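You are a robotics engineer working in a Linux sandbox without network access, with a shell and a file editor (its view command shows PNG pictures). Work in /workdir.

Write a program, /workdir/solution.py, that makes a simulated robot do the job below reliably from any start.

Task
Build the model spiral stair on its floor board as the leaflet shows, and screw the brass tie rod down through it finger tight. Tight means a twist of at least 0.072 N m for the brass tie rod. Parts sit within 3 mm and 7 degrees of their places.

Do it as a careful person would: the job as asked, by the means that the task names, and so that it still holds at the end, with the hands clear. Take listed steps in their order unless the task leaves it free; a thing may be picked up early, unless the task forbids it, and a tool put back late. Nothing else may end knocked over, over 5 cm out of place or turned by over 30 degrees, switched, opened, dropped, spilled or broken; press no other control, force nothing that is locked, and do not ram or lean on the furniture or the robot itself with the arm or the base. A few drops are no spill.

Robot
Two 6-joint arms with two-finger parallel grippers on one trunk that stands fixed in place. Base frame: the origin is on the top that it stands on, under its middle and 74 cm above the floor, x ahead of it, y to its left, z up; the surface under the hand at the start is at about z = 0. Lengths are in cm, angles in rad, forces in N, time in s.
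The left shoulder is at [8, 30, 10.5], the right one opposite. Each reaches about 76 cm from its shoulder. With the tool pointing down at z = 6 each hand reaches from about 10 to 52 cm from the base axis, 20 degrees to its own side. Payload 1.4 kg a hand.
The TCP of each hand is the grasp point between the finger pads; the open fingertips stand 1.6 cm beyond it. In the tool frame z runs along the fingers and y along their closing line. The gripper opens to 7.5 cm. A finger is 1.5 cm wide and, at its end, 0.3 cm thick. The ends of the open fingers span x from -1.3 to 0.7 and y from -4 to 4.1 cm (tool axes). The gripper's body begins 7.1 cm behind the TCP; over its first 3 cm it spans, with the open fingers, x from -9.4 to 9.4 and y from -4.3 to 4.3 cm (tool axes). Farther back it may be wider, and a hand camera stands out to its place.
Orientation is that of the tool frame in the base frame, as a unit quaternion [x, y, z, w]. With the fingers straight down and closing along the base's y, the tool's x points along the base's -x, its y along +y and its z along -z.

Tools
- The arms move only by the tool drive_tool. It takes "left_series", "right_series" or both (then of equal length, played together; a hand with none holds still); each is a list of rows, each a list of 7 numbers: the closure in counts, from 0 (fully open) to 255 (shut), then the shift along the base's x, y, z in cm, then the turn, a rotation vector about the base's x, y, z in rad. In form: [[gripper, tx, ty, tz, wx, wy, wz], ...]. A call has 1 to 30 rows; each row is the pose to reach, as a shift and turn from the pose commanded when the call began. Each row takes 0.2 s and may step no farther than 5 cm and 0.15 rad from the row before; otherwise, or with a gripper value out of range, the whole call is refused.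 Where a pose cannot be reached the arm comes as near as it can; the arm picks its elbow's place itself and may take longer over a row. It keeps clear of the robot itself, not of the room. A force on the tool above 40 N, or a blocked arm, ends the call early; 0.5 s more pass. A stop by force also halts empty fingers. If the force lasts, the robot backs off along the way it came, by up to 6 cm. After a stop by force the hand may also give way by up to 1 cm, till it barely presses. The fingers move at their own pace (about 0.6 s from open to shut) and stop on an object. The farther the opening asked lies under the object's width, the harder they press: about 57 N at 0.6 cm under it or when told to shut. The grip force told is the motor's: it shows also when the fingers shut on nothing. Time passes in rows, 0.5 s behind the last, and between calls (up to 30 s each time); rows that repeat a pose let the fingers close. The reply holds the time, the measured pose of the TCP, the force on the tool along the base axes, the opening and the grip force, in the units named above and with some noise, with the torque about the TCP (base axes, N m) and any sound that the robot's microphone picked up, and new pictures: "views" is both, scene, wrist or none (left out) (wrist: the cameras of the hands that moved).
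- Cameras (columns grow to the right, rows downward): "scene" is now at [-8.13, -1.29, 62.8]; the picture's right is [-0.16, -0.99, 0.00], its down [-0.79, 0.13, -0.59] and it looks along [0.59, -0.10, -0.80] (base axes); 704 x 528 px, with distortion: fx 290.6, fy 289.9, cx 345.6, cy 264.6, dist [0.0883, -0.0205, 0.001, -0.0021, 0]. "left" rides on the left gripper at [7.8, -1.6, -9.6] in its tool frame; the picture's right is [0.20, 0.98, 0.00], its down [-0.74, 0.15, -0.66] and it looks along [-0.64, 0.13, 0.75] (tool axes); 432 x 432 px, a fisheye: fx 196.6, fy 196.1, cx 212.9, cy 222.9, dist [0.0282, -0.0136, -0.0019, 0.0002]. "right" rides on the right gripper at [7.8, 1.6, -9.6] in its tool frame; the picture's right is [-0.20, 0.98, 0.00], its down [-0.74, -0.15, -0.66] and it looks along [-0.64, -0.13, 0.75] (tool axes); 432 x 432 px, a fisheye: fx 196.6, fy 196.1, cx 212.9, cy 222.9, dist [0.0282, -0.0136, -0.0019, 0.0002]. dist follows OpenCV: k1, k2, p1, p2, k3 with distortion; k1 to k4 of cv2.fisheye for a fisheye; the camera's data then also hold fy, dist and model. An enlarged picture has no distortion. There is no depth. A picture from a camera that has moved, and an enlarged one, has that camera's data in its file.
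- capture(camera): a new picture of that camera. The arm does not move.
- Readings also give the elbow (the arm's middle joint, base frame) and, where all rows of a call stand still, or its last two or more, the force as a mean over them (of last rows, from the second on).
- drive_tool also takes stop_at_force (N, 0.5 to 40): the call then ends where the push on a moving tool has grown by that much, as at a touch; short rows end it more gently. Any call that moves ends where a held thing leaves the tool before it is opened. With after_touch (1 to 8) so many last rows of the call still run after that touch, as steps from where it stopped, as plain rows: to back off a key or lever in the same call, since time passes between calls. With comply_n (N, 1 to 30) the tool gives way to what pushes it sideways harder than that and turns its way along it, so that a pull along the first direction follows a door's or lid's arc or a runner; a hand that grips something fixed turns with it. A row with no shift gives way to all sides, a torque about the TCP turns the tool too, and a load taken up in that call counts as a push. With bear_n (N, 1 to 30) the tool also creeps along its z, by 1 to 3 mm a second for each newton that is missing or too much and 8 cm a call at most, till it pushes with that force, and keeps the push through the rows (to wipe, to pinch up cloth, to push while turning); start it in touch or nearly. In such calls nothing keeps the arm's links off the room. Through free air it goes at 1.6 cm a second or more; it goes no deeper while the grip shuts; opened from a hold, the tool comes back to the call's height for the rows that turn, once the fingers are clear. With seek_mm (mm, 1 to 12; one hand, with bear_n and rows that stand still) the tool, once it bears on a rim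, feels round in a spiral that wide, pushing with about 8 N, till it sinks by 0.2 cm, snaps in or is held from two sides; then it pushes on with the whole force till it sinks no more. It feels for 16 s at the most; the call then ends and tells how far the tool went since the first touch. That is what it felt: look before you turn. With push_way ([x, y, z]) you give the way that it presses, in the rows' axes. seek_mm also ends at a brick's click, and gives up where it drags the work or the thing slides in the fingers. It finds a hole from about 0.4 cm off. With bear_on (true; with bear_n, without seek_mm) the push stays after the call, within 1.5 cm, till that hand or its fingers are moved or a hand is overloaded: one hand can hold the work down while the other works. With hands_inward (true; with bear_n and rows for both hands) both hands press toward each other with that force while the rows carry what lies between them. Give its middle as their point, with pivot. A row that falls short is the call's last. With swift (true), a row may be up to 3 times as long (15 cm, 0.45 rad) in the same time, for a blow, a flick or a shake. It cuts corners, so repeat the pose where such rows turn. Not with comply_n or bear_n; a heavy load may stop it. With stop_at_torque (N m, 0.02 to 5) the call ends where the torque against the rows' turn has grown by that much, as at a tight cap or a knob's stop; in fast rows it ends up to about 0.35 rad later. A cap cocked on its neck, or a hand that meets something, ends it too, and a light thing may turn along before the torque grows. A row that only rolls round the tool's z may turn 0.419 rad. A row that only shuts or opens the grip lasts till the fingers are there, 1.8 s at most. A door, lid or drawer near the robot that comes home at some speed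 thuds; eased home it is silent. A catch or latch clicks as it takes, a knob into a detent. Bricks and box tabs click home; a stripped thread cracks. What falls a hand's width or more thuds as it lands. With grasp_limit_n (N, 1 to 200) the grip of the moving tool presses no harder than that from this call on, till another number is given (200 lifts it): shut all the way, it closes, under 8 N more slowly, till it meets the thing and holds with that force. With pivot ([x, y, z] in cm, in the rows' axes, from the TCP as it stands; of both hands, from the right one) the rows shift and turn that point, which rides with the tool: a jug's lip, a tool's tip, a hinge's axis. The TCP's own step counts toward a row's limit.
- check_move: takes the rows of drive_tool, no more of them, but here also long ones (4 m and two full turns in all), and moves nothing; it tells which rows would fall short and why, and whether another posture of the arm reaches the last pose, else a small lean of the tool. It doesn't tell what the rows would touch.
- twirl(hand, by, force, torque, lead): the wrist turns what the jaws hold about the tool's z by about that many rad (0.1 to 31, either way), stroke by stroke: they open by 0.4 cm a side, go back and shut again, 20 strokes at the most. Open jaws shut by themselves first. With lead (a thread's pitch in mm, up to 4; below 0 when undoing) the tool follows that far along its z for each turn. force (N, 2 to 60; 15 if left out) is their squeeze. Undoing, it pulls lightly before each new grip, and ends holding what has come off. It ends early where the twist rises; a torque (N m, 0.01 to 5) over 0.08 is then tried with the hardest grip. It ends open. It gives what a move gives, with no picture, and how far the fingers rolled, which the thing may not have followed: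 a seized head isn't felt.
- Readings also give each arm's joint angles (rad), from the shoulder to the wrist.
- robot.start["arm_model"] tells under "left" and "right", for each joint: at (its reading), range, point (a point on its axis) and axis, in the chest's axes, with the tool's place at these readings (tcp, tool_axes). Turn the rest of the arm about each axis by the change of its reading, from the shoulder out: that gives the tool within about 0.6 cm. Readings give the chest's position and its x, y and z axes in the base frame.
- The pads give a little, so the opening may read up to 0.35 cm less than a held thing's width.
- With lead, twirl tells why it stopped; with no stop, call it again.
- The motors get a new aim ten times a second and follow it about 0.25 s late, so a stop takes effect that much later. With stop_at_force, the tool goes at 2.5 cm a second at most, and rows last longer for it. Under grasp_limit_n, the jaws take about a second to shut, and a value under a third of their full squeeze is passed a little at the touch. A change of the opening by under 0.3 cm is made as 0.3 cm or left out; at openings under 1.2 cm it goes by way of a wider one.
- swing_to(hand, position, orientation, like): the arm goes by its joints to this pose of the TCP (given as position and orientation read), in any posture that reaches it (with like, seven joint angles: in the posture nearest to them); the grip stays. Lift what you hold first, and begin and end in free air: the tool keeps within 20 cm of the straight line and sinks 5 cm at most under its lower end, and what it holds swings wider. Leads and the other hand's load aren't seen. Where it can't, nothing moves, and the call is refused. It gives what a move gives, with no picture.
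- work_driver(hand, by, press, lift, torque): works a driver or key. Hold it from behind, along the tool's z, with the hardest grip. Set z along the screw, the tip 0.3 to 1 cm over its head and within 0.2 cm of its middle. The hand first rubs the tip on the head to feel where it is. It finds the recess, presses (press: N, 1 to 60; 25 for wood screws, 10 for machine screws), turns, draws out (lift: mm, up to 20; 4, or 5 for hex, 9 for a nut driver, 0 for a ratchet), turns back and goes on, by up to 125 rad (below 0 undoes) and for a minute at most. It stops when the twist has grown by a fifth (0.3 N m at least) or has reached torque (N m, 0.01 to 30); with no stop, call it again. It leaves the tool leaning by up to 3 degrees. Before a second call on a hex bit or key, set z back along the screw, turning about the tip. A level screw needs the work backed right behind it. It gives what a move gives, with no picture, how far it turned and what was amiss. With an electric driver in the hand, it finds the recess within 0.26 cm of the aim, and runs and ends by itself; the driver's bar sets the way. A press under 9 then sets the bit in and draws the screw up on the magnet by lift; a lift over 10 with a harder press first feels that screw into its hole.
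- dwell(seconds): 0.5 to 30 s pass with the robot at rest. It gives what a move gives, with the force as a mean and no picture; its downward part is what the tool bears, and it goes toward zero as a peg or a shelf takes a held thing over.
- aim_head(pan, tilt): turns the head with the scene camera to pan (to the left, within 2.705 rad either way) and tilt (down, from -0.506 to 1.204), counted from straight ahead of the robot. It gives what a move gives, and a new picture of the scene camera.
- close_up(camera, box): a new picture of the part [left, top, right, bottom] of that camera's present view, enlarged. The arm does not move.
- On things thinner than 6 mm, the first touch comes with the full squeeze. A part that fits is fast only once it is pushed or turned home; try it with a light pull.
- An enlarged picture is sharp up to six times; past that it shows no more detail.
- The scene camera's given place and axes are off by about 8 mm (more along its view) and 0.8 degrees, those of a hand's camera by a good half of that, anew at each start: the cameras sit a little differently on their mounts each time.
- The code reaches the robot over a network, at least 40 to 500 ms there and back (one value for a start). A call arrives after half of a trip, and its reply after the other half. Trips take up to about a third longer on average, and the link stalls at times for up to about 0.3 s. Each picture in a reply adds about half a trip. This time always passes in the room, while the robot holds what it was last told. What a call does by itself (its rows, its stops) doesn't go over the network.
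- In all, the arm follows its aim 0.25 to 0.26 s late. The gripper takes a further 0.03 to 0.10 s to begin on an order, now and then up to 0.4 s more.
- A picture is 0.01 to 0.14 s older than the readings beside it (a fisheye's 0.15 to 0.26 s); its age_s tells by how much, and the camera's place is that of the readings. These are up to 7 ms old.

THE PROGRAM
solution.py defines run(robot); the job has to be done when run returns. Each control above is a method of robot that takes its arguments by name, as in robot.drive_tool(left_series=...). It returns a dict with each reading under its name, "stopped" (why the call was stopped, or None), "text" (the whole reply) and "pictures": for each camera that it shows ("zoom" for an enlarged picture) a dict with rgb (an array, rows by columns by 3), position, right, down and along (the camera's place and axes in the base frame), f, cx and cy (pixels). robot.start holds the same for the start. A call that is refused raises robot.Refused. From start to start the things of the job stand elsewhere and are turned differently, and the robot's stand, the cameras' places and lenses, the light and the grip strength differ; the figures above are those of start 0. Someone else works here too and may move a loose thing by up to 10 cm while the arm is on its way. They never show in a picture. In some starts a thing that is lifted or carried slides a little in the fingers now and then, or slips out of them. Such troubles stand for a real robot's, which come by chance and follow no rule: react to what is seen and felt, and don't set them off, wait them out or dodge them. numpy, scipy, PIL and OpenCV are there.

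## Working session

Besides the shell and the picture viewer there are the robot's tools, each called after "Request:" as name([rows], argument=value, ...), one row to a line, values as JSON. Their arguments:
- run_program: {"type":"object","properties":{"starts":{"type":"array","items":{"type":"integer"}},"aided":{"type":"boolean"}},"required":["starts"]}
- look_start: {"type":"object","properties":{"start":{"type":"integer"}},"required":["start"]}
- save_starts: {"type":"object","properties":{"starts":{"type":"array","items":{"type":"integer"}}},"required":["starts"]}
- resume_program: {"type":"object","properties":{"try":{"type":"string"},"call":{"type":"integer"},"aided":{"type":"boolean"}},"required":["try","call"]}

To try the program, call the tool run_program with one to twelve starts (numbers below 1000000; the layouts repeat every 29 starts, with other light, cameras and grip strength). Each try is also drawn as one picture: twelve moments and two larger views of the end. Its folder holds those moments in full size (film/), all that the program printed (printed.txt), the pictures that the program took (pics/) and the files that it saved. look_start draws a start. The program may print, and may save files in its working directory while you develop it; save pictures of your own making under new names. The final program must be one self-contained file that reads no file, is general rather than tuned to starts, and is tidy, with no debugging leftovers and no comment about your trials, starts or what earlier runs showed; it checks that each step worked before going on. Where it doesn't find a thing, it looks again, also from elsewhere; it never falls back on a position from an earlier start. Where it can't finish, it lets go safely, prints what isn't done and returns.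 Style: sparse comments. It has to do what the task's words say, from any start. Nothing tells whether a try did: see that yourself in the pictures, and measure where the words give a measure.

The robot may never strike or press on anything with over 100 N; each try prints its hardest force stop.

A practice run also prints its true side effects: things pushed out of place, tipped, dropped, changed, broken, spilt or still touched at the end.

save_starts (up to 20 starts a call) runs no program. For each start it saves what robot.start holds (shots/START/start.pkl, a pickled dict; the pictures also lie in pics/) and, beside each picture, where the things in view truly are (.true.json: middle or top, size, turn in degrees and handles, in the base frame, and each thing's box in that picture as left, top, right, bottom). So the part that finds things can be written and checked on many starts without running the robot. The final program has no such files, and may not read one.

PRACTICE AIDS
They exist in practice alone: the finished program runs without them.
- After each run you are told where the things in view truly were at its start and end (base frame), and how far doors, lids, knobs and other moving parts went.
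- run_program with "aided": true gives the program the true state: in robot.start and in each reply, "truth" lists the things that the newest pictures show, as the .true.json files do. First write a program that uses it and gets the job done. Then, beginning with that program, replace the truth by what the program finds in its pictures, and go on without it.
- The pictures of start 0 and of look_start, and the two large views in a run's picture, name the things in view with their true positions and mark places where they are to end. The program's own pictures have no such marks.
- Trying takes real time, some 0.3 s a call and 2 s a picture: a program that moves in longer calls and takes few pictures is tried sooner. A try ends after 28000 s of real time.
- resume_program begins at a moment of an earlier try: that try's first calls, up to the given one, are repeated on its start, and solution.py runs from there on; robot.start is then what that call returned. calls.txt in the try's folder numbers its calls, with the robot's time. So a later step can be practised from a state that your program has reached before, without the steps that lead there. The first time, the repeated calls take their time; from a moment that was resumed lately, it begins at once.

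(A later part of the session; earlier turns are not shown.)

```bash
cd /workdir && cat src/f_4rod.py && cat src/f_5screw.py
```

```text
# ---------------------------------------------------------------- the tie rod

YAWS = np.radians(np.arange(-180, 180, 10))
KNOB_BOX = block([-1.2, 1.2], [-1.2, 1.2], [ROD_SHAFT - 1.2, ROD_SHAFT + 2.4])
MOUTH_BOX = block([-1, 1], [-1, 1], [TOP, TOP + 1.5])


def knob_grasp(yaw, tilt):
    """The tool's pose in the rod's frame with the knob between the finger pads; steep fingers take it by their edge."""
    R = tool_axes(yaw, tilt)
    return pose(R, (ROD_SHAFT + 0.8) * UP - R @ [np.interp(tilt, [0.8, 0.9], [0, -0.25]), 0, 0.8])


class Threader(Stacker):
    def round_column(self, arm, radius=1.5):
        """The room, but for the rod and the column that it goes into."""
        world = self.world
        room = world.room(arm, world.things(world.rod))
        room.balls = room.balls[np.linalg.norm(room.balls[:, :2] - world.board.T[:2, 3], axis=1) > radius]
        return room

    def threading(self, arm, grasps, leeway):
        """The effort of lowering the rod through the column with the best of these grasps, and its first and last yaw."""
        world, room = self.world, self.round_column(arm)
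        axis = world.board.T[:3, 3]
        cost = np.array([effort(arm, room, [pose(None, axis + h * UP)], grasps, 0, leeway) for h in np.linspace(TOP + 0.6, ROD_REST + 0.3, 9)])
        sightline = axis - world.whole.eye
        in_the_way = np.clip(0.9 - np.abs(wrap(YAWS - math.atan2(sightline[1], sightline[0]))), 0, 1)
        plans = []
        for i, j in itertools.product(np.flatnonzero(np.isfinite(cost[0])), np.flatnonzero(np.isfinite(cost[-1]))):
            way = cost[np.arange(9), np.round(np.interp(np.arange(9), [1, 6], [i, j])).astype(int)]
            plans.append((way.max() + way.mean() + 15 * in_the_way[i] + 3 * in_the_way[j] + 0.1 * abs(i - j), tuple(YAWS[[i, j]])))
        return min(plans, default=(np.inf, None))

    def plan_rod(self, leeway=0.0):
        """The arm and the grasp with which to take the rod."""
        world, plans = self.world, []
        foot, lying = world.rod.T, world.rod.fallen
        for arm, tilt in itertools.product(self.arms, (0.6, 0.65, 0.7, 0.75, 0.8, 0.9, 1.0, 1.1, 1.2)):
            grasps = np.array([knob_grasp(yaw, tilt) for yaw in YAWS])
            takes = knob_grasp(0, tilt)[None] if lying else grasps
            room = world.room(arm, world.things(world.rod))
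            take = np.maximum(effort(arm, room, [raised(foot, h) for h in (0, 3, 7)], takes, 0, leeway * lying),
                              effort(arm, room, [foot], takes @ pose(None, -5 * UP), 0, leeway * lying))
            plans.append((take.min() + self.threading(arm, grasps, leeway)[0] + 10 * abs(tilt - 0.9), arm, takes[take.argmin()]))
        cost, arm, grasp = min(plans, key=lambda p: p[0])
        DBG.say('rod plan', cost, arm.side, 'tilt', math.acos(-grasp[2, 2]), 'yaw', np.degrees(math.atan2(grasp[1, 2], grasp[0, 2])))  #D
        if np.isinf(cost) and leeway > 0.5:
            raise Halted('the tie rod is out of reach')
        return self.plan_rod(leeway + 0.4) if np.isinf(cost) else (arm, grasp)

    def rod_views(self, arm, L):
        return [arm.look(), arm.look(apply(L, KNOB_BOX))]

    def sight_standing(self, arm):
        """The pose of the rod in its stand; None if that has been moved."""
        world = self.world
        view, tool = arm.look(), arm.tool
        rack = self.seek(arm, view, [arm.body()], RACK, world.stand.T)
        moved = np.linalg.norm(between(tool @ rack, world.stand.T)[:2]) > 2.5
        world.put_rack(tool @ rack if moved else pose(rz(heading(tool @ rack)), world.stand.T[:3, 3]))
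        DBG.say('rack', between(tool @ rack, world.stand.T) * U)  #D
        DBG.draw('rack', [view], [(RACK.solids, rack)], [arm.body()])  #D
        arm.anchor(rack, world.stand.T)
        if moved:
            return None
        L = inv(arm.tool) @ world.rod.T
        others = [arm.body(), (STAND.solids, rack)]
        views = self.rod_views(arm, L)
        L, share, _ = fit_rod(L, views, others, 0.6)
        DBG.say('rod', between(arm.tool @ L, world.rod.T) * U, share)  #D
        DBG.draw('rod', views, [(ROD.solids, L)], others)  #D
        if share < 0.4:
            raise Halted('the tie rod is not to be seen in its stand')
        return pose(onto(UP, (arm.tool @ L)[:3, 2]), (arm.tool @ L)[:3, 3])

    def sight_lying(self, arm):
        """The pose of the rod on the table, a little high so that the fingertips stay off that."""
        view, hiding, known = arm.look().moved(arm.tool), [(arm.body()[0], arm.tool)], self.world.rod.T
        middle = (known @ inv(ROD_LYING))[:2, 3]
        T = search(ROD.pattern, view, evidence(view, hiding), middle - 3, middle + 3, ROD_LYING, turns=180, most=1)[0][1]
        T = fit_rod(T, [view], hiding, 0.75)[0]
        views = [view, arm.closer(apply(T, KNOB_BOX), 1.5)]
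        T, share, _ = fit_rod(T, views, hiding, 0.3)
        DBG.say('lying', between(T, known) * U, share, apply(T, ROD_SHAFT * UP))  #D
        DBG.draw('lying', views, [(ROD.solids, T)], hiding)  #D
        if share < 0.6:
            arm.barred.append(arm.joints)
            raise Halted('the tie rod is not to be seen on the table')
        return raised(T @ pose(rz(math.atan2(-T[2, 1], -T[2, 0]))), 0.15)

    def take_rod(self):
        world = self.world
        arm, grasp = self.plan_rod()
        self.acquaint(arm)
        self.move(arm, world.rod.T @ grasp @ pose(None, -5 * UP))
        rod = self.sight_lying(arm) if world.rod.fallen else self.sight_standing(arm)
        if rod is None:
            return
        arm.line(rod @ grasp, 1.2)
        arm.settle(rod @ grasp, near=(0.07, 0.07, 0.08), angle=0.02)
        L = inv(arm.tool) @ rod
        arm.grip(0, 20)
        DBG.say('gripped rod', arm.gap, arm.read('gripper_force'))  #D
        if not 1.1 < arm.gap < 1.9:
            raise Halted('the grasp missed the knob')
        world.held, world.rod, world.rod_drawn = Hold(arm, world.rod, L), None, True
        arm.line(raised(arm.tool, 7), 0.8)

    def lay_rod(self):
        """Lays the held rod on a bare place, tip first and with the knob as low as the hand can bring it."""
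        world, hold = self.world, self.world.held
        arm, leans = hold.arm, np.array([1.5, 1.4, 1.25, 1.1])
        L = hold.L @ pose(rz(math.atan2(hold.L[2, 1], hold.L[2, 0])))
        grasps = np.array([pose(about(1, lean), ROD_LYING[:3, 3] + 0.3 * UP) @ inv(L) for lean in leans])
        room, foot = world.room(arm, world.things()), block(np.linspace(-11, 11, 12), [-3, 0, 3], [0])
        plans = [(cost, T @ grasp) for T in itertools.islice(self.bare_places(foot, world.things()), 200)
                 for cost, grasp in zip(effort(arm, room, [T, raised(T, 8)], grasps) - 20 * leans, grasps)]
        cost, goal = min(plans, key=lambda p: p[0])
        DBG.say('lay rod', cost, len(plans), (goal @ L)[:3, 3], (goal @ L)[:3, 2])  #D
        if np.isinf(cost):
            raise Halted('there is no place for the tie rod')
        self.move(arm, raised(goal, 8), goal)
        arm.line(goal, 0.8)
        arm.grip(OPEN)
        world.held = None
        arm.line(raised(goal, 8))
        self.survey()

    def rod_in_hand(self):
        """The held rod's pose in the tool's frame, with its heading that of the hand."""
        hold = self.world.held
        arm = hold.arm
        views = self.rod_views(arm, hold.L) + [arm.look(apply(hold.L, block([-1, 1], [-1, 1], [-1, 1.5])))]
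        L, share, _ = fit_rod(hold.L, views, [arm.body()], 0.6)
        DBG.say('rod held', between(hold.L, L) * U, share, arm.gap)  #D
        DBG.draw('rodheld', views, [(ROD.solids, L)], [arm.body()])  #D
        DBG.keep('rodheld', views, L=L, gap=arm.gap)  #D
        if share < 0.55 or hold.lost:
            raise Halted('the tie rod is not in the fingers as it should be')
        hold.L = L @ pose(rz(math.atan2(L[2, 1], L[2, 0])))
        return hold.L

    def mouth(self, B, views, others, reach=0.15):
        """The top of the loose column, with the board's axes, near the board's pose B."""
        stair, n = self.world.stair_model(), len(LANDING.solids)
        rest = stair[:-n] + stair[2 - n:], B
        top = fit(LANDING.solids[:2], B @ self.world.stack[-1], views, others + [rest], reach, sigma=[reach / 3] * 3 + [1e-4] * 3)[0]
        return pose(B[:3, :3], apply(top, RISE * UP))

    def sight_rod(self, arm, L, reach=0.5, correct=True):
        """The held rod and the column's mouth, both in the tool's frame."""
        world = self.world
        stair, B = world.stair_model(), inv(arm.tool) @ world.board.T
        views = self.rod_views(arm, L)
        B = fit(stair, B, views[:1], [arm.body(), (ROD.solids, L)], reach)[0]
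        views.append(arm.look(apply(B, MOUTH_BOX), 1.0))
        L, held, _ = fit_rod(L, views, [arm.body(), (stair, B)], 0.3)
        others = [arm.body(), (ROD.solids, L)]
        B, share, _ = fit(stair, B, views, others, 0.25)
        M = self.mouth(B, views, others)
        DBG.say('sight rod', show(inv(M) @ L), 'mouth', (inv(B) @ M)[:3, 3], 'knob', apply(L, [0, 0, ROD_SHAFT + 0.55]), held, share, 'innov', between(arm.tool @ M, raised(world.board.T, TOP)) * U, 'F', arm.read('contact_force'))  #D
        DBG.draw('sightrod', views, [(ROD.solids, L), (stair, B)], [arm.body()])  #D
        DBG.keep('sightrod', views, L=L, B=B, M=M, gap=arm.gap)  #D
        if min(held, share) < 0.5 or world.held.lost:
            raise Halted('the tie rod or the column is not to be seen')
        if correct:
            arm.anchor(B, world.board.T)
        return L, M

    def second_sight(self, arm, L, M, top):
        """The held rod, turned about its knob to where both cameras agree that the tip is; None if they don't."""
        rod, seen = inv(M) @ L, self.world.watch(top)
        if seen is None:
            return None
        view, top = seen
        B, hiding = top @ inv(self.world.stack[-1]), self.world.arm_bodies()[:-1]
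        N = self.mouth(B, [view], hiding + [(ROD.solids, raised(B, TOP) @ rod)])
        tip, eye = rod[:3, 3], apply(inv(N), view.eye)
        others, fits = hiding + [(self.world.stair_model(), B)], []
        for aside in np.outer([0, -0.3, 0.3, -0.6, 0.6], unit(np.cross(UP, eye))):
            fits.append(fit_rod(N @ pose(None, aside) @ rod, [view], others, 0.5, sigma=(1, 1, 1, 0.02, 0.02, 0.02)))
            if fits[-1][1] > 0.85:
                break
        far, share, _ = max(fits, key=lambda f: f[2])
        other = (inv(N) @ far)[:3, 3]
        ray, across = unit(other - eye), unit(np.cross(UP, apply(inv(M), arm.camera.eye)))
        hidden = np.isfinite(cast(hiding, view.eye, unit(N[:3, 3] - view.eye)[None])[0][0])
        DBG.say('   second sight', other, share, hidden, len(fits))  #D
        DBG.draw('far', [view], [(ROD.solids, far)], hiding)  #D
        DBG.keep('far', [view], T=far, N=N, guess=N @ rod)  #D
        if share < 0.6 or hidden or np.linalg.norm(np.cross(ray, other - tip)) > 1.0:
            return None
        hand = np.outer(across, across) / 0.05 ** 2 + np.diag(1 / np.square([0.5, 0.5, 0.12]))
        scene = (np.eye(3) - np.outer(ray, ray)) / 0.04 ** 2
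        tip = np.linalg.solve(hand + scene, hand @ tip + scene @ other)
        return M @ pose(onto(rod[:3, 2], apply(rod, ROD_SHAFT * UP) - tip) @ rod[:3, :3], tip)

    def enter(self, yaw, top):
        """Pecks at the column's mouth till the tip is in it."""
        hold = self.world.held
        arm = hold.arm
        for attempt in range(8):
            aside = self.rng.normal(size=3) * [1, 1, 0] * 0.04 * max(attempt - 1, 0)
            for _ in range(7):
                near, M = self.sight_rod(arm, hold.L)
                both = self.second_sight(arm, near, M, top)
                hold.L = L = near if both is None else both
                mouth, drift = (arm.tool @ M)[:3, 3] + aside, arm.dip(L)[1][:3]
                tip = (arm.tool @ L)[:3, 3] - mouth
                miss = np.linalg.norm(tip + tip[2] * drift)
                DBG.say('   tip', tip, 'miss', miss)  #D
                if miss < 0.1 and tip[2] < 0.7:
                    break
                if tip[2] < 0.15:
                    arm.lower(L, tip[2] - 0.5)
                goal = pose(rz(yaw), mouth - (0.4 if miss < 0.4 else 0.9) * drift)
                arm.settle(goal, L, (0.05, 0.05, 0.13), (0.03, 0.03, 0.2), 4)
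            else:
                continue
            for _ in range(3):
                left = (arm.tool @ L)[2, 3] - mouth[2] + 0.6
                if left > 0.15:
                    arm.lower(L, min(left, 0.5))
            now, M = self.sight_rod(arm, L, correct=False)
            depth = -(inv(M) @ now)[2, 3]
            if depth > 0.3:
                return
            arm.lower(L, -0.5 - max(depth, 0))
        raise Halted('the tie rod will not go into the column')

    def thread(self, yaws, rest):
        """Lowers the rod through the loose column, steering so that its top stays where it stood."""
        world, top, steer, stalls = self.world, rest, np.zeros(6), 0
        hold, arm = world.held, world.held.arm
        mouth, to_mouth = raised(pose(None, world.board.T[:3, 3]), TOP), pose(None, RISE * UP)
        aim = (arm.tool @ hold.L)[2, 3]
        for _ in range(25):
            L, along = hold.L, pose(None, (TOP - aim) * UP)
            goal = nudge(mouth, steer) @ pose(rz(np.interp(aim, [ROD_REST + 4.2, TOP - 0.6], yaws[::-1])))
            arm.line(goal @ inv(L @ along), 0.6)
            arm.settle(goal, L @ along, (0.13, 0.13, 0.5), (0.02, 0.02, 0.2), 3)
            views = self.rod_views(arm, L)
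            now, share, _ = fit_rod(L, views, [arm.body(), (world.stair_model(), inv(arm.tool) @ world.board.T)], 0.3)
            slip = apply(inv(L) @ now, ROD_SHAFT * UP) - ROD_SHAFT * UP
            if share > 0.5 and abs(slip[2]) > 0.15:
                hold.L = L @ pose(None, slip[2] * UP)
            height = (arm.tool @ hold.L)[2, 3]
            seen, lean = world.watch(top, 0.8), np.zeros(6)
            if seen:
                top = seen[1]
                lean = between(rest @ to_mouth, top @ to_mouth) * [1, 1, 0, 1, 1, 0]
            DBG.say('thread', aim, height, 'lean', lean * U, 'steer', steer * U, 'slip', slip, share, 'F', arm.read('contact_force'))  #D
            steer -= lean * ([0.7] * 3 + [0.5 * (height < TOP - 3)] * 3)
            stalls += height > aim + 0.8
            if stalls > 3 or hold.lost:
                break
            if np.linalg.norm(lean[:2]) < 0.35:
                if height < ROD_REST + 0.55:
                    return
                aim = max(ROD_REST + 0.2, min(aim, height) - (1.5 if height > TOP - 2 else 2.5))
        raise Halted('the tie rod sticks in the column')

    def bed(self):
        """Sets the rod's tip down on the thread, since even a short drop can throw the loose column over."""
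        arm, L = self.world.held.arm, self.world.held.L
        for depth in (0.3, 0.3, 0.5, 0.7):
            before = (arm.tool @ L)[2, 3]
            arm.lower(L, depth)
            height = (arm.tool @ L)[2, 3]
            DBG.say('bed', before, height, arm.read('contact_force'))  #D
            if height < ROD_REST - 0.3 or before - height < 0.1 * depth and (depth > 0.3 or height < ROD_REST + 0.1):
                break
        arm.send([arm.joints])

    def insert_rod(self):
        world = self.world
        arm, L = world.held.arm, self.rod_in_hand()
        grasps = np.array([pose(rz(yaw)) @ inv(L) for yaw in YAWS])
        yaws = next(filter(None, (self.threading(arm, grasps, leeway)[1] for leeway in (0, 0.3, 0.6, 1, 1.3))), None)
        DBG.say('threading', yaws and np.degrees(yaws))  #D
        if yaws is None:
            raise Halted('the column is out of reach')
        top = world.board.T @ world.stack[-1]
        earlier = world.watch(top, 0.8)
        over = [pose(rz(yaws[0]) @ about(1, -lean), world.board.T[:3, 3] + (TOP + 2.1) * UP) @ inv(L) for lean in (0, 0.07, 0.14)]
        self.move(arm, max(over, key=lambda T: min(arm.chain.spare(arm.solve(T)), 0.08)))
        world.held.L = self.sight_rod(arm, self.rod_in_hand(), 1.5)[0]
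        seen = world.watch(top, 0.8) or earlier
        if seen is None:
            raise Halted('the column is not where it was')
        save_state(self, 'over')  #D
        self.enter(yaws[0], seen[1])
        try:
            self.thread(yaws, seen[1])
            self.bed()
        finally:
            arm.grip(2.1, 20)
            arm.grip(OPEN)
            world.held, world.rod = None, Thing(ROD, pose(None, world.board.T[:3, 3] + ROD_REST * UP))
        DBG.say('RELEASED', world.watch(seen[1], 0.8) and DBG.true('brass tie rod'), DBG.true('stair landing'))  #D
        self.draw_back(arm)
# ---------------------------------------------------------------- screwing the rod down

PITCH = 0.07
TIGHT = 0.18  # well over the twist asked, since the joints' friction shows in the reading
GENTLE, FIRM = 20, 60


def turning_grasp(yaw, tilt):
    """As knob_grasp, but with the fingertips above the knob's underside, clear of the column."""
    R = tool_axes(yaw, tilt)
    return pose(R, polar(-0.2, yaw, ROD_SHAFT + 0.37) - R @ [0.4, 0, 1.6])


class Crank:
    """One hand's way round the knob, clockwise from the first yaw to the last."""

    def __init__(self, world, arm, tilt, yaws):
        self.world, self.arm, self.tilt = world, arm, tilt
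        self.first, self.middle, self.last = np.linspace(*yaws, 3)

    @property
    def yaw(self):
        return heading(self.arm.tool @ inv(turning_grasp(0, self.tilt)))

    def grasp(self, yaw, height=0.0):
        return raised(self.world.rod.T, height) @ turning_grasp(yaw, self.tilt)

    def swing(self, goal, height=0.0, hop=0.0, stride=0.12, **options):
        """Goes round to a yaw at a height over the grasp, and by hop higher on the way."""
        shares = np.linspace(0, 1, 2 + int(abs(goal - self.yaw) / stride))[1:]
        yaws, heights = self.yaw + shares * (goal - self.yaw), height + np.interp(shares, [0.7, 1], [hop, 0])
        qs = self.arm.solve(np.array([self.grasp(*place) for place in zip(yaws, heights)]))
        if not self.arm.chain.spare(qs).min() > -0.02:
            raise Halted('the knob is out of reach')
        self.arm.follow(qs, **options)

    def shut(self, yaw, force, height=0.0, width=1.45):
        """Grips; tells whether the fingers hold something of this width."""
        self.arm.settle(self.grasp(yaw, height), near=(0.15, 0.15, 0.11), angle=0.035, rounds=3)
        self.arm.grip(0, force)
        return abs(self.arm.gap - width) < 0.2

    def stroke(self, press):
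        """Turns the gripped knob; gives 1 if its twist stopped the hand, a half if it slipped from the fingers, else 0."""
        try:
            self.swing(self.last, -press, stride=0.09, stop_at_torque=TIGHT)
        except Halted as stop:
            if 'torque' in str(stop):
                return 1
            if 'left the tool' in str(stop):
                return 0.5
            raise
        return 0


class Screwer(Threader):
    straightened = 0

    def plan_turn(self, depth):
        """The widest run of yaws through which a hand can turn the knob, and reach so far below it."""
        plans = []
        stages = [pose(None, self.world.board.T[:3, 3] + (TOP - ROD_SHAFT + h) * UP) for h in (-depth, 0.4, 1.3)]
        for arm, tilt in itertools.product(self.arms, (0.3, 0.4, 0.45, 0.5, 0.6, 0.7)):
            room = self.round_column(arm, 1.5 + 2.5 * depth)
            cost = effort(arm, room, stages, np.array([turning_grasp(yaw, tilt) for yaw in YAWS]))
            for i, j in itertools.combinations(range(len(YAWS)), 2):
                if j - i > 2:
                    plans.append((cost[i:j + 1].max() + 6 * tilt - min(j - i, 10), arm, tilt, YAWS[[j, i]]))
        cost, *plan = min(plans, key=lambda p: p[0])
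        DBG.say('turn plan', cost, plan[0].side, plan[1], np.degrees(plan[2]))  #D
        if np.isinf(cost):
            raise Halted('the knob is out of reach')
        return Crank(self.world, *plan)

    def sight_knob(self, arm, reach=0.5):
        """Corrects the arm by the knob; gives the gap between the knob and the column."""
        world = self.world
        stair, rod = world.stair_model(), inv(world.board.T) @ world.rod.T
        views = [arm.look()]
        B = self.fit_stair(arm, views, [arm.body(), (ROD.solids, inv(arm.tool) @ world.rod.T)], reach)[0]
        views.append(arm.look(apply(B @ rod, KNOB_BOX), 1.3))
        B, share, _ = fit(stair, B, views, [arm.body(), (ROD.solids, B @ rod)], 0.25)
        B = self.mouth(B, views, [arm.body(), (ROD.solids, B @ rod)], 0.3) @ pose(None, -TOP * UP)
        local, others = [v.moved(inv(B)) for v in views], [(arm.body()[0], inv(B)), (stair, np.eye(4))]
        rod, own, _ = fit_rod(rod, local, others, reach * 0.6, sigma=(0.02, 0.02, 1, 1e-4, 1e-4, 1e-4))
        knob = apply(rod, ROD_SHAFT * UP)
        DBG.say('sight knob', knob - TOP * UP, 'in hand', apply(B @ rod, [0, 0, ROD_SHAFT + 0.55]), share, own, 'innov', between(arm.tool @ raised(B, 0) @ pose(None, TOP * UP), raised(world.board.T, TOP)) * U)  #D
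        DBG.draw('knob', views, [(ROD.solids, B @ rod), (stair, B)], [arm.body()])  #D
        DBG.keep('knob', views, L=B @ rod, B=B, gap=arm.gap)  #D
        if share < 0.45 or own < 0.4:
            raise Halted('the knob is not to be seen')
        arm.anchor(B @ pose(None, knob * [1, 1, 0]), world.board.T)
        return knob[2] - TOP

    def sight_twist(self, arm):
        """How far the board has turned, and the landing from its place on that, by a hand camera."""
        world, view, turns = self.world, arm.look().moved(arm.tool), []
        things = [world.board] + world.stacked(TREADS + 1)
        for thing in things[0], things[-1]:
            hiding = [(arm.body()[0], arm.tool), world.rod.body] + [t.body for t in things if t is not thing]
            T, share, _ = max((fit(thing.kind.solids, thing.T @ pose(rz(turn)), [view], hiding, 0.3, sigma=(0.1, 0.1, 0.1, 0.005, 0.005, 0.1))
                               for turn in np.linspace(-0.2, 0.2, 9)), key=lambda f: f[2])
            DBG.say('sight twist', thing.kind.name, np.degrees(heading(inv(thing.T) @ T)), share)  #D
            if share < 0.5:
                raise Halted(f'the {thing.kind.name} is not to be seen')
            turns.append(heading(inv(thing.T) @ T))
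        return turns[0], turns[1] - turns[0]

    def believe(self, gap):
        self.world.rod.T = pose(None, self.world.board.T[:3, 3] + (TOP - ROD_SHAFT + max(gap, 0)) * UP)
        return gap

    def reach_knob(self, depth=0.0):
        """Takes a hand over the knob and once along its way round it; gives that way, and the gap under the knob."""
        crank = self.plan_turn(depth)
        arm, height = crank.arm, 0.7
        self.acquaint(arm)
        self.move(arm, crank.grasp(crank.middle, height) @ pose(None, -4 * UP))
        self.believe(self.sight_knob(arm, 1.5))
        arm.line(crank.grasp(crank.middle, height), 1.2)
        self.sight_knob(arm)
        for yaw in np.linspace(crank.last, crank.first, 4):
            crank.swing(yaw, height)
            gap = self.sight_knob(arm)
        return crank, self.believe(gap)

    def screw(self):
        """Turns the knob in strokes till it lies on the column and twice running stops the hand by its twist."""
        crank, start = self.reach_knob()
        arm, gap, stops, turned, look = crank.arm, start, 0, 0.0, True
        save_state(self, 'crank')  #D
        while turned < 16 * 2 * np.pi:
            crank.swing(crank.first, hop=0.4)
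            if look or gap < 0.2 or self.rng.random() < 0.3:
                gap = self.believe(0.5 * gap + 0.5 * self.sight_knob(arm))
            press = min(0.1 + 0.01 * turned, 0.3) if gap > start - 0.12 and gap > 0.3 else 0
            stopped = crank.stroke(press) if crank.shut(crank.first, GENTLE if gap > 0.2 else FIRM) else 0
            angle = crank.first - crank.yaw
            DBG.say('STROKE', round(np.degrees(angle)), 'gap', gap, 'grip', arm.gap, arm.read('gripper_force'), 'stopped', stopped, 'M', arm.read('wrist_torque'), DBG.true('brass tie rod'), DBG.true('stair landing')[-1:], DBG.true('stair floor board'))  #D
            arm.grip(OPEN, GENTLE)
            stops = stops + stopped if stopped else 0
            if stops >= (2 if angle < 0.35 else 3) and gap < 0.17:
                self.world.tight = True
                self.draw_back(arm)
                return
            if stops > 4:
                raise Halted('the tie rod binds before it is down')
            gap = self.believe(gap - PITCH * angle / (2 * np.pi))
            turned, look = turned + max(angle, 1.0), angle < crank.first - crank.last - 0.2
        raise Halted('the tie rod does not come tight')

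    def straighten(self):
        """Turns the landing back to its place by its hub; where that has failed before, eases the rod first."""
        world, depth = self.world, 1.0
        self.straightened += 1
        if self.straightened > 6:
            raise Halted('the stair stays twisted')
        crank, gap = self.reach_knob(depth)
        arm, height, clamped, world.tight = crank.arm, -depth - max(gap, 0), gap < 0.15, False
        if clamped and self.straightened > 1:
            crank.swing(crank.last, hop=0.4)
            self.sight_knob(arm)
            if crank.shut(crank.last, FIRM):
                crank.swing(crank.first, stride=0.09)
            DBG.say('SLACKENED', np.degrees(crank.yaw - crank.last), arm.gap, DBG.true('brass tie rod'))  #D
            arm.grip(OPEN, GENTLE)
        crank.swing(crank.middle, hop=0.4)
        self.sight_knob(arm)
        arm.line(crank.grasp(crank.middle, height), 0.7)
        if crank.shut(crank.middle, FIRM if clamped else GENTLE, height, 1.9):
            for _ in range(6):
                dragged, twist = self.sight_twist(arm)
                DBG.say('STRAIGHTEN from', np.degrees(crank.yaw), 'by', -np.degrees(twist), arm.gap, DBG.true('stair landing')[-1:], DBG.true('stair floor board'))  #D
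                if abs(twist) < 0.025:
                    world.stack = [seat(level) for level in range(TREADS + 1)]
                if abs(twist) < 0.025 or abs(dragged) > 0.07:
                    break
                crank.swing(crank.yaw - np.clip(twist * (2 if clamped else 1), -0.1, 0.1), height, stride=0.03)
        DBG.say('STRAIGHTENED', np.degrees(crank.yaw), arm.gap)  #D
        arm.grip(OPEN, GENTLE)
        self.draw_back(arm)
```

```bash
cd /workdir && cat src/d_arm.py && cat src/f_2moves.py
```

```text
# ---------------------------------------------------------------- the arms

OPEN = 3.3


class Chain:
    """Closed-form kinematics of one arm, for single poses or arrays of them."""
    USED = [0, 1, 3, 4, 5, 6]
    MOTOR = np.array([-8.0, 0, 1.4])

    def __init__(self, model, chest):
        self.start = np.array(model['at'])[self.USED]
        self.lo, self.hi = np.array(model['range'])[self.USED].T
        points = np.array(model['point'])[self.USED] + chest
        axes = unit(np.array(model['axis'])[self.USED])
        tool = pose(ortho(np.array(model['tool_axes']).T), np.array(model['tcp']) + chest)
        for j in range(6):
            R = rot(-axes[j] * self.start[j])
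            back = pose(R, points[j] - R @ points[j])
            points[j:], axes[j:], tool = apply(back, points[j:]), axes[j:] @ R.T, back @ tool
        self.sign = round(axes[0, 2])
        self.base = points[0] * [1, 1, 0]
        self.shoulder = (points[1] - self.base) * [1, 0, 1]
        self.upper, self.fore = np.diff(points[1:4], axis=0) * [1, 0, 1]
        self.neck = (points[4] - points[3]) * UP
        self.zero = np.round(tool[:3, :3])
        self.offset = self.zero.T @ (tool[:3, 3] - points[3] - self.neck) * [1, 0, 1]

    def links(self, q):
        """Tool poses, and the places of shoulder, elbow, wrist pitch joint, wrist centre and the motor beside that."""
        q = np.asarray(q, float)
        R = rz(self.sign * q[..., 0])
        joints = [self.base + R @ self.shoulder]
        for j, link in enumerate((self.upper, self.fore, self.neck)):
            R = R @ about(1, q[..., j + 1])
            joints.append(joints[-1] + R @ link)
        joints.append(joints[3] + R @ self.MOTOR)
        R = R @ about(0, self.sign * q[..., 4]) @ about(1, q[..., 5]) @ self.zero
        T = np.zeros(q.shape[:-1] + (4, 4))
        T[..., :3, :3], T[..., :3, 3], T[..., 3, 3] = R, joints[3] + R @ self.offset, 1
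        return T, np.stack(joints, -2)

    def fk(self, q):
        return self.links(q)[0]

    def jacobian(self, q, held=np.eye(4)):
        T = self.fk(q + np.vstack([np.zeros(6), np.eye(6) * 1e-5])) @ held
        spin = T[1:, :3, :3] @ T[0, :3, :3].T
        return np.c_[T[1:, :3, 3] - T[0, :3, 3], spin[:, 2, 1], spin[:, 0, 2], spin[:, 1, 0]].T * 1e5

    def ik(self, T):
        """Elbow-up joint angles; NaN beyond the arm's length."""
        wrist = T[..., :3, 3] - T[..., :3, :3] @ self.offset - self.base
        swing = np.arctan2(wrist[..., 1], wrist[..., 0])
        M = rz(-swing) @ T[..., :3, :3] @ self.zero.T * self.sign
        pitch = np.arctan2(M[..., 0, 1], M[..., 2, 1]) % (2 * np.pi)
        x = np.hypot(wrist[..., 0], wrist[..., 1]) - self.shoulder[0] - self.neck[2] * np.sin(pitch)
        z = wrist[..., 2] - self.shoulder[2] - self.neck[2] * np.cos(pitch)
        a, b = np.linalg.norm(self.upper), np.linalg.norm(self.fore)
        with np.errstate(invalid='ignore'):
            bend = np.arccos((x * x + z * z - a * a - b * b) / (2 * a * b))
        lift = np.arctan2(x, z) - np.arctan2(b * np.sin(bend), a + b * np.cos(bend))
        elbow = bend - math.atan2(self.fore[0], self.fore[2])
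        return np.stack([self.sign * swing, lift, elbow, pitch - lift - elbow,
                         np.arccos(np.clip(M[..., 1, 1] * self.sign, -1, 1)),
                         np.arctan2(M[..., 1, 0], -M[..., 1, 2])], -1)

    def spare(self, q):
        """How far the joints are from their limits and from a stretched elbow."""
        room = np.minimum(q - self.lo, self.hi - q).min(-1)
        return np.nan_to_num(np.minimum(room, q[..., 2] - 0.45), nan=-1.0)


class Link:
    """The robot, with its latest readings."""

    def __init__(self, robot):
        self.robot, self.now = robot, robot.start
        self.white = {camera: table_colour(picture['rgb']) for camera, picture in robot.start['pictures'].items()}

    def call(self, name, **arguments):
        reply = getattr(self.robot, name)(**arguments)
        self.now = {**self.now, **reply}
        DBG.call(name, arguments, reply)  #D
        return reply

    def picture(self, camera, box=None):
        if box is None:
            picture = self.call('capture', camera=camera)['pictures'][camera]
        else:
            picture = self.call('close_up', camera=camera, box=[int(round(b)) for b in box])['pictures']['zoom']
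        return View(picture, self.white[camera])


class Arm:
    FRICTION = np.array([11, 17, 17, 14, 11, 11]) / 1000
    SCATTER = np.array([1.5, 2.5, 2.5, 1.7, 1.2, 1.2]) / 1000
    WRIST = np.array([0, 0, 0, 1, 1, 1])
    SUBSETS = np.array(list(itertools.product([0, 1], repeat=6)), float)

    def __init__(self, link, side):
        self.link, self.side = link, side
        self.chain = Chain(link.now['arm_model'][side], np.array(link.now['chest position']))
        self.aim, self.astray = self.chain.start.copy(), True
        self.closure = 0
        self.slack = np.array([self.FRICTION, self.FRICTION])
        self.mount = np.eye(4)
        self.camera = None
        self.barred, self.caution = [], 1.0
        self.forget()
        out = np.sign(self.chain.base[1]) * 0.95
        self.parked = self.chain.ik(pose(tool_axes(out, 0.45), self.chain.base + polar(29, out, 25)))

    def forget(self):
        """Drops all that sightings have told of the readings' errors."""
        self.postures, self.errors, self.acquainted = np.zeros((0, 6)), np.zeros((0, 6)), False

    def read(self, name):
        return np.array(self.link.now[f'{self.side}_{name}'], float)

    @property
    def gap(self):
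        return float(self.read('finger_gap'))

    @property
    def joints(self):
        """The coarse joint readings, sharpened by the finer reading of the tool's pose."""
        q = self.read('joint angles')[Chain.USED]
        told = pose(Rotation.from_quat(self.read('orientation')).as_matrix(), self.read('position'))
        weight = np.array([100, 100, 100, 1200, 1200, 1200.0])
        J = self.chain.jacobian(q) * weight[:, None]
        return q + np.linalg.solve(J.T @ J + 1500 ** 2 * np.eye(6), J.T @ (between(self.chain.fk(q), told) * weight))

    def error(self, q):
        """What the readings miss in these postures, as a shift and three wrist angles; near the last sighting, that rules."""
        if len(self.errors) == 0:
            return np.zeros(np.shape(q))
        apart = cdist(np.vstack([np.reshape(q, (-1, 6)), self.postures[-1]]), self.postures, 'sqeuclidean')
        weight = 1 / np.square(0.15 + apart)
        mean = weight @ self.errors / weight.sum(1, keepdims=True)
        return (mean + np.exp(-apart[:, -1:] / 0.6) * (self.errors[-1] - mean[-1]))[:-1].reshape(np.shape(q))

    def links(self, q, error=None):
        error = self.error(q) if error is None else error
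        T, joints = self.chain.links(q + error * self.WRIST)
        T[..., :3, 3] += error[..., :3]
        return T, joints + error[..., None, :3]

    @property
    def tool(self):
        return self.links(self.joints)[0]

    def solve(self, T):
        error = np.broadcast_to(self.error(self.joints), T.shape[:-2] + (6,))
        for _ in range(3):
            told = T.copy()
            told[..., :3, 3] -= error[..., :3]
            q = self.chain.ik(told) - error * self.WRIST
            error = self.error(np.nan_to_num(q))
        return q

    def jacobian(self, held=np.eye(4)):
        q = self.joints
        return self.chain.jacobian(q + self.error(q) * self.WRIST, held)

    def bent(self, turn):
        """The tool's pose if the wrist were off by this turn."""
        T, joints = self.links(self.joints)
        return pose(rot(turn), joints[3] - rot(turn) @ joints[3]) @ T

    def doubtful_tool(self):
        """The tool's pose as reckoned, and then as a bent wrist might have it."""
        return [self.bent(turn) for turn in np.vstack([np.zeros(3), ring(0.06, 0, 6), ring(0.11, 0, 10)])]

    def levelled(self, seen):
        """Where a thing seen in the tool's frame is, given that it stands on the table."""
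        return upright(self.bent(rotvec(onto((self.tool @ seen)[:3, 2], UP))) @ seen)

    def anchor(self, seen, known):
        """Notes the error of the readings, from a pose seen in the tool's frame whose true place is known."""
        q, true = self.joints, known @ inv(seen)
        error, spin = self.error(q), self.jacobian()[3:, 3:]
        DBG.anchor(self, q, true)  #D
        for _ in range(3):
            error[3:] += np.linalg.solve(spin, between(self.links(q, error)[0], true)[3:])
        error[:3] += between(self.links(q, error)[0], true)[:3]
        apart = np.abs(self.postures - q).max(1)
        others = apart > np.maximum(0.2, 0.4 * np.linalg.norm((self.errors - error)[:, :3], axis=1))
        self.postures, self.errors = np.vstack([self.postures[others], q]), np.vstack([self.errors[others], error])

    def body(self):
        return gripper_model(round(self.gap, 1)), np.eye(4)

    def rows(self, qs):
        origin = self.chain.fk(self.aim)
        return {self.side + '_series': [[int(self.closure)] + between(origin, T).tolist() for T in self.chain.fk(qs)]}

    def send(self, qs, **options):
        qs = np.vstack([self.aim, np.clip(qs, self.chain.lo + 0.004, self.chain.hi - 0.004)])
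        T = self.chain.fk(qs)
        steps = np.linalg.norm(np.reshape([between(A, B) for A, B in zip(T, T[1:])], (-1, 2, 3)), axis=2) / [4.5, 0.135]
        qs = np.vstack([np.linspace(a, b, 2 + int(step.max()))[1:] for a, b, step in zip(qs, qs[1:], steps)])
        for part in np.split(qs, range(30, len(qs), 30)):
            reply = self.link.call('drive_tool', **self.rows(part), **options)
            stopped, short = reply.get('stopped'), 'out of reach' in reply['text']
            self.aim = self.joints if stopped or short else part[-1]
            if stopped or short or self.astray:
                self.reset_aim()
            if stopped:
                raise Halted(stopped)
            if 'leant on' in reply['text'] or short and np.abs(self.joints - part[-1]).max() > 0.08:
                self.barred.append(part[-1])
                raise Halted('the arm fell short' if short else 'the arm touched something')

    def reset_aim(self):
        """Rows count from the commanded pose, which a stop or a shortfall leaves unknown: commands it outright."""
        q = np.clip(self.aim, self.chain.lo + 0.01, self.chain.hi - 0.01)
        T, self.astray = self.chain.fk(q), True
        with contextlib.suppress(self.link.robot.Refused):
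            self.link.call('swing_to', hand=self.side, position=T[:3, 3].tolist(), like=np.insert(q, 2, 0).tolist(),
                           orientation=Rotation.from_matrix(T[:3, :3]).as_quat().tolist())
            self.aim, self.astray = q, False

    def check(self, corners, play=0.0):
        """Asks whether the robot would let the arm pass through these postures, and stray from the last by some play;
        if not, plans keep away from that one."""
        corners = [self.aim] + list(corners)
        qs = np.vstack([np.linspace(a, b, 1 + min(4, 20 // len(corners)))[1:] for a, b in zip(corners, corners[1:])])
        strays = play * self.caution * np.diag([0.04, 0.025, 0.025, 0.04, 0.04, 0])[:5]
        qs = np.clip(np.vstack([qs, qs[-1] + strays, qs[-1] - strays]), self.chain.lo, self.chain.hi)
        text = self.link.call('check_move', **self.rows(qs))['text']
        if 'would meet' in text:
            DBG.say('check', len(qs), text[:160].replace('\n', ' | '))  #D
            self.barred.append(corners[-1])
            raise Barred('the robot is in its own way')

    def follow(self, qs, rest=True, **options):
        """Leads each joint along the path by its friction; with rest, the command then goes back to the path's end."""
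        qs = np.array(qs)
        before = self.joints
        way, lead = np.zeros(6), []
        for step, whole in zip(np.diff(np.vstack([before, qs]), axis=0), qs - before):
            way = np.where(np.abs(step) > 1e-3 / len(qs), np.sign(step), way)
            lead.append(way * np.where(way > 0, self.slack[0], self.slack[1]))
        rows = qs + lead
        self.send(np.vstack([rows, rows[-1], rows[-1]] + [qs[-1]] * rest), **options)
        return way

    def path(self, corners, speed):
        """Rows through these joint angles, eased in and out."""
        corners = np.array(corners)
        dense = np.vstack([np.linspace(a, b, 12)[:-1] for a, b in zip(corners, corners[1:])] + [corners[-1]])
        T = self.chain.fk(dense)
        turn = np.linalg.norm(np.diff(T[:, :3, :3], axis=0), axis=(1, 2)) / math.sqrt(2)
        shift = np.linalg.norm(np.diff(T[:, :3, 3], axis=0), axis=1)
        length = np.r_[0, np.cumsum(np.maximum(shift / speed, turn / min(0.1, 0.04 * speed)) + 1e-9)]
        count = int(math.ceil(length[-1] + min(2.0, length[-1])))
        pace = np.minimum(np.minimum(np.arange(1, count + 1), np.arange(count, 0, -1)), 3.0)
        at = np.cumsum(pace) / pace.sum() * length[-1]
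        return np.stack([np.interp(at, length, column) for column in dense.T], 1)

    def line(self, goal, speed=2.0):
        start = self.tool
        d = between(start, goal)
        qs = self.solve(np.array([nudge(start, d * s) for s in np.linspace(0, 1, 7)[1:]]))
        if self.chain.spare(qs).min() < -0.005:
            raise Halted('out of reach')
        self.follow(self.path(np.vstack([self.joints, qs]), speed))

    def travel(self, corners, speed=3.5):
        corners = [self.joints] + list(corners)
        self.follow(np.vstack([self.path(leg, speed) for leg in zip(corners, corners[1:])]))

    def settle(self, goal, held=np.eye(4), near=(0.05, 0.05, 0.08), angle=0.014, rounds=5):
        """Creeps up on a pose of the tool, or of what it holds, with short pulses of as few joints as will do; gives what is left."""
        weight = 1 / np.r_[near, np.broadcast_to(angle, 3)]
        for _ in range(rounds):
            q = self.joints
            miss = between(self.tool @ held, goal) * weight
            DBG.say('    settle', miss / weight * [10, 10, 10, 57, 57, 57], level=2)  #D
            if np.abs(miss).max() < 1:
                break
            J = self.jacobian(held) * weight[:, None]
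            Js = J * self.SUBSETS[:, None]
            steps = np.linalg.solve(Js.transpose(0, 2, 1) @ Js + 400 * np.eye(6), (miss @ Js)[..., None])[..., 0]
            cost = np.square(miss - steps @ J.T).sum(1) + self.SUBSETS @ np.square(J * self.SCATTER).sum(0)
            cost += 1e6 * ((steps < 0) & (q + steps < self.chain.lo) | (steps > 0) & (q + steps > self.chain.hi)).any(1)
            step = steps[1 + cost[1:].argmin()]
            step[np.abs(step) < 1e-3] = 0
            self.pulse(q, step / max(1, np.abs(step).sum() / 0.08))
        return between(self.tool @ held, goal)

    def dip(self, held):
        """The joint step that lowers what is held by 1 cm with the shoulder alone, and the shift and turn it gives."""
        column = self.jacobian(held)[:, 1]
        return np.eye(6)[1] / -column[2], column / -column[2]

    def lower(self, held, depth):
        """Lowers (or raises) by the shoulder alone: friction keeps the other joints, and so the line, steady."""
        q, step = self.joints, self.dip(held)[0] * depth
        self.follow([q + step * share for share in (0.5, 1)])
        DBG.say('      lower', depth, step * 1000, 'got', (self.joints - q) * 1000, level=2)  #D

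    def pulse(self, q, step):
        way = self.follow([q + step])
        moved = (self.joints - q) * way
        DBG.say('      pulse', step * 1000, 'got', (self.joints - q) * 1000, 'slack', np.where(way > 0, self.slack[0], self.slack[1]) * np.abs(way) * 1000, level=2)  #D
        short = np.abs(step) - moved
        short = np.where(moved < 7e-4, np.maximum(short, 0.003), 0.6 * short)
        self.slack += np.array([way > 0, way < 0]) * np.clip(short, -0.006, 0.006)
        self.slack = np.clip(self.slack, 0.4 * self.FRICTION, 2 * self.FRICTION)

    def grip(self, gap, force=30):
        """Moves the fingers and waits till they are there, or hold something."""
        self.closure = int(np.clip(round(255 * (1 - gap / 7.5)), 0, 255))
        q = self.joints
        for _ in range(4):
            self.send([q] * 2, grasp_limit_n=force)
            if abs(self.gap - gap) < 0.25 or gap < self.gap and self.read('gripper_force') > 0.6 * force:
                break

    def look(self, points=None, margin=1.15):
        """A picture of the hand camera in the tool's frame, enlarged to take in these points of that frame."""
        box = None
        if points is not None:
            uv = self.camera.project(points)
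            middle = (uv.min(0) + uv.max(0)) / 2 - self.camera.c
            least = 36 * math.cos(min(np.linalg.norm(middle / self.camera.f), 0.95)) ** 2
            half = np.clip(np.ptp(uv, axis=0).max() * margin / 2, least, 130)
            while np.linalg.norm(np.abs(middle) + half) > 1.07 * self.camera.f[0]:
                middle *= 0.99
            middle = np.clip(middle + self.camera.c, half, self.camera.w - half)
            box = np.r_[middle - half, middle + half]
        view = self.link.picture(self.side, box)
        return view.moved(self.mount @ inv(self.chain.fk(self.joints)))

    def closer(self, points, margin=1.15):
        """As look, but in the base frame."""
        return self.look(apply(inv(self.tool), points), margin).moved(self.tool)

    def calibrate(self):
        """Finds where the camera really sits, from the fingers in its pictures."""
        self.camera = self.look()
        for gap, reach in ((None, 1.0), (OPEN, 0.2)):
            if gap is None:
                views = [self.camera]
            else:
                self.grip(gap)
                views = [self.look(), self.look(block([-3, 0.4], [-gap / 2 - 0.5, gap / 2 + 0.5], [-2, 1.6]))]
            F, share, _ = fit(*self.body(), views, (), reach, None, (1, 1, 1, 0.004, 0.004, 0.004))
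            DBG.say('mount', self.side, between(np.eye(4), F) * [1, 1, 1, 57, 57, 57], share)  #D
            if share > 0.5:
                self.mount, self.camera = inv(F) @ self.mount, self.camera.moved(inv(F))
# ---------------------------------------------------------------- getting about and looking round

class Mover:
    def __init__(self, robot):
        self.link = Link(robot)
        self.world = World(self.link)
        self.arms = self.world.arms
        self.rng = np.random.default_rng(0)

    def wake(self):
        """Calibrates the hand cameras and takes the arms up and out of the scene camera's way."""
        for arm in self.arms:
            arm.calibrate()
            x, y, z = arm.tool[:3, 3]
            corners = [arm.solve(pose(tool_axes(0, tilt), [x, y, height])) for tilt, height in ((0.2, z + 6), (0.5, 25))]
            arm.follow(arm.path([arm.joints] + corners + [arm.parked], 3.5))
        self.link.call('aim_head', pan=0, tilt=1.0)

    def go(self, arm, goals):
        """Takes a free way to the first of these postures, if the robot would also go on to the others."""
        world, route = self.world, None
        if arm.chain.spare(goals).min() > 0:
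            route = world.room(arm, world.things()).route(arm, goals[0], arm.gap, world.load(arm))
        if route is None:
            arm.barred.append(np.nan_to_num(goals[-1]))
            raise Barred('there is no free way')
        DBG.say('route', arm.side, len(route), arm.links(route)[0][:, :3, 3].round(0).tolist())  #D
        arm.check(np.vstack([route, goals[1:]]), len(goals) > 1)
        arm.travel(route)

    def park(self, arm):
        if np.abs(arm.joints - arm.parked).max() > 0.1:
            self.go(arm, arm.parked[None])

    def move(self, arm, *goals):
        for other in self.arms:
            if other is not arm:
                self.park(other)
        self.go(arm, arm.solve(np.array(goals)))

    def back_off(self, arm, margin=2.0):
        """Draws a hand out from among things, upwards or, if empty, also backwards."""
        room, load = self.world.room(arm, self.world.things()), self.world.load(arm)
        for _ in range(4):
            goals = [raised(arm.tool, 3)] + [arm.tool @ pose(None, -3 * UP)] * (load is None)
            goals = [T for T in goals if arm.chain.spare(arm.solve(T)) > 0.01]
            clear = room.clearance(arm, arm.solve(np.array([arm.tool] + goals)), arm.gap, load)
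            if clear[0] > margin or not goals:
                return
            arm.line(goals[clear[1:].argmax()], 1.5)

    def draw_back(self, arm):
        """Takes the open fingers off the knob, backwards or, if the joints won't have that, upwards."""
        goals = arm.tool @ pose(None, -4 * UP), raised(arm.tool, 3)
        arm.line(max(goals, key=lambda T: min(arm.chain.spare(arm.solve(T)), 0.01)), 0.8)

    def vantages(self, arm, cells, hiding):
        """Safe poses of the tool, each with how much of the cells its camera would show."""
        room, n = self.world.room(arm, self.world.things()), 900
        out = self.rng.uniform(-1.6, 1.6, n)
        T = np.tile(np.eye(4), (n, 1, 1))
        T[:, :3, :3] = tool_axes(out + self.rng.uniform(-0.9, 0.9, n), self.rng.uniform(0.05, 0.55, n))
        T[:, :3, 3] = arm.chain.base + np.c_[np.c_[np.cos(out), np.sin(out)] * self.rng.uniform(18, 48, (n, 1)),
                                             self.rng.uniform(room.floor + 5, 27, n)]
        T = T[(arm.chain.spare(arm.solve(T)) > 0.12) & (cdist(T[:, :3, 3], cells).min(1) < 36)]
        if len(T):
            T = T[room.clearance(arm, arm.solve(T), OPEN) >= 3.5]
        return [(self.world.shown(arm.camera.moved(t), hiding + [(arm.body()[0], t)], cells), t, arm) for t in T]

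    def explore(self):
        """Looks with the hands where the scene camera can't, while anything is missing."""
        world = self.world
        for _ in range(8):
            if all(world.missing(kind) <= 0 for kind in (TREAD, LANDING, ROD)):
                return
            weight = world.unseen * (cdist(world.CELLS, np.vstack([t.balls for t in world.things()])[:, :3]).min(1) > 1.5)
            cells = world.CELLS[self.rng.choice(len(weight), 50, p=weight ** 2 / np.square(weight).sum())]
            views = [v for arm in self.arms for v in self.vantages(arm, cells, [t.body for t in world.fixed()])]
            shown, T, arm = max(views, key=lambda v: v[0].sum())
            centre = (shown + 1e-6) @ cells / (shown + 1e-6).sum()
            DBG.say('explore', arm.side, shown.sum(), centre, T[:3, 3])  #D
            with contextlib.suppress(Barred):
                self.acquaint(arm)
                self.move(arm, T)
                world.glance(arm, centre[:2], 20)
                if world.missing(ROD):
                    self.spot_rack(arm, centre)

    def spot_rack(self, arm, centre):
        view = arm.look()
        with contextlib.suppress(Halted):
            rack = self.seek(arm, view, [arm.body()], RACK, pose(None, centre * [1, 1, 0]), 22)
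            self.world.put_rack(arm.tool @ rack)
            DBG.say('spotted rack', show(self.world.stand.T), show(arm.tool @ rack))  #D
            DBG.draw('rack', [view], [(RACK.solids, rack)], [arm.body()])  #D

    def acquaint(self, arm):
        """Has an arm look at the board once, to bring its camera and the scene camera into agreement."""
        world = self.world
        if not arm.acquainted:
            cells = apply(world.board.T, np.vstack([ring(5.5, FLOOR_Z, 4, np.pi / 4), [[0, 0, PEDESTAL_Z]]]))
            views = self.vantages(arm, cells, [t.body for t in (world.rod, world.stand) if t])
            self.move(arm, max(views, key=lambda v: v[0].sum() - 0.03 * np.linalg.norm(v[1][:3, 3] - cells[-1]))[1])
            self.seek_stair(arm, arm.look(), [arm.body()])

    def seek(self, arm, view, hiding, kind, known, span=14):
        """Searches a hand camera's picture for a large thing near its place; gives its pose in the tool's frame."""
        for tool in arm.doubtful_tool():
            found = detect([kind], view.moved(tool), [(s, tool @ T) for s, T in hiding], known[:2, 3] - span, known[:2, 3] + span, 3, [known])
            if found:
                return fit(kind.solids, inv(tool) @ found[0].T, [view], hiding, 0.4)[0]
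        raise Halted(f'the {kind.name} is not to be seen')

    def seek_stair(self, arm, view, hiding):
        world = self.world
        B = self.seek(arm, view, hiding, world.stair(view.moved(arm.tool)), world.board.T)
        DBG.say('seek stair', between(arm.tool @ B, world.board.T) * U)  #D
        DBG.draw('stair', [view], [(world.stair_model(), B)], hiding)  #D
        if np.linalg.norm(between(arm.levelled(B), world.board.T) * [1, 1, 0, 0, 0, 15]) > 1.5 and not world.board_in_place():
            raise Halted('the board has been moved')
        arm.anchor(B, world.board.T)
        arm.acquainted = True

    def fit_stair(self, arm, views, others, reach):
        """The board's pose in the tool's frame, and the share of the stair's edges that agree with it."""
        stair, B = self.world.stair_model(), inv(arm.tool) @ self.world.board.T
        if reach > 0.3:
            B, share, _ = fit(stair, B, views[:1], others, reach)
            if share < 0.55:
                self.seek_stair(arm, views[0], others)
                B = inv(arm.tool) @ self.world.board.T
        return fit(stair, B, views, others, 0.25)[:2]

    def survey(self):
        """Finds everything anew, with the arms out of the way."""
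        world = self.world
        for arm in self.arms:
            self.park(arm)
        if not (world.find_board() and world.find_stack()):
            self.look_elsewhere('the stair is not to be seen as it should stand')
        if world.leaflet is None:
            world.find_leaflet()
        if not world.held:
            world.find_things()
            DBG.say('parts', [(p.kind.name[0], *show(p.T)[[0, 1, 3]].round().tolist()) for p in world.parts])  #D
            self.explore()
            if world.rod is None:
                self.look_elsewhere('the tie rod is not to be seen')

    def look_elsewhere(self, trouble):
        self.link.call('aim_head', pan=self.rng.uniform(-0.4, 0.4), tilt=self.rng.uniform(0.85, 1.15))
        raise Halted(trouble)
```

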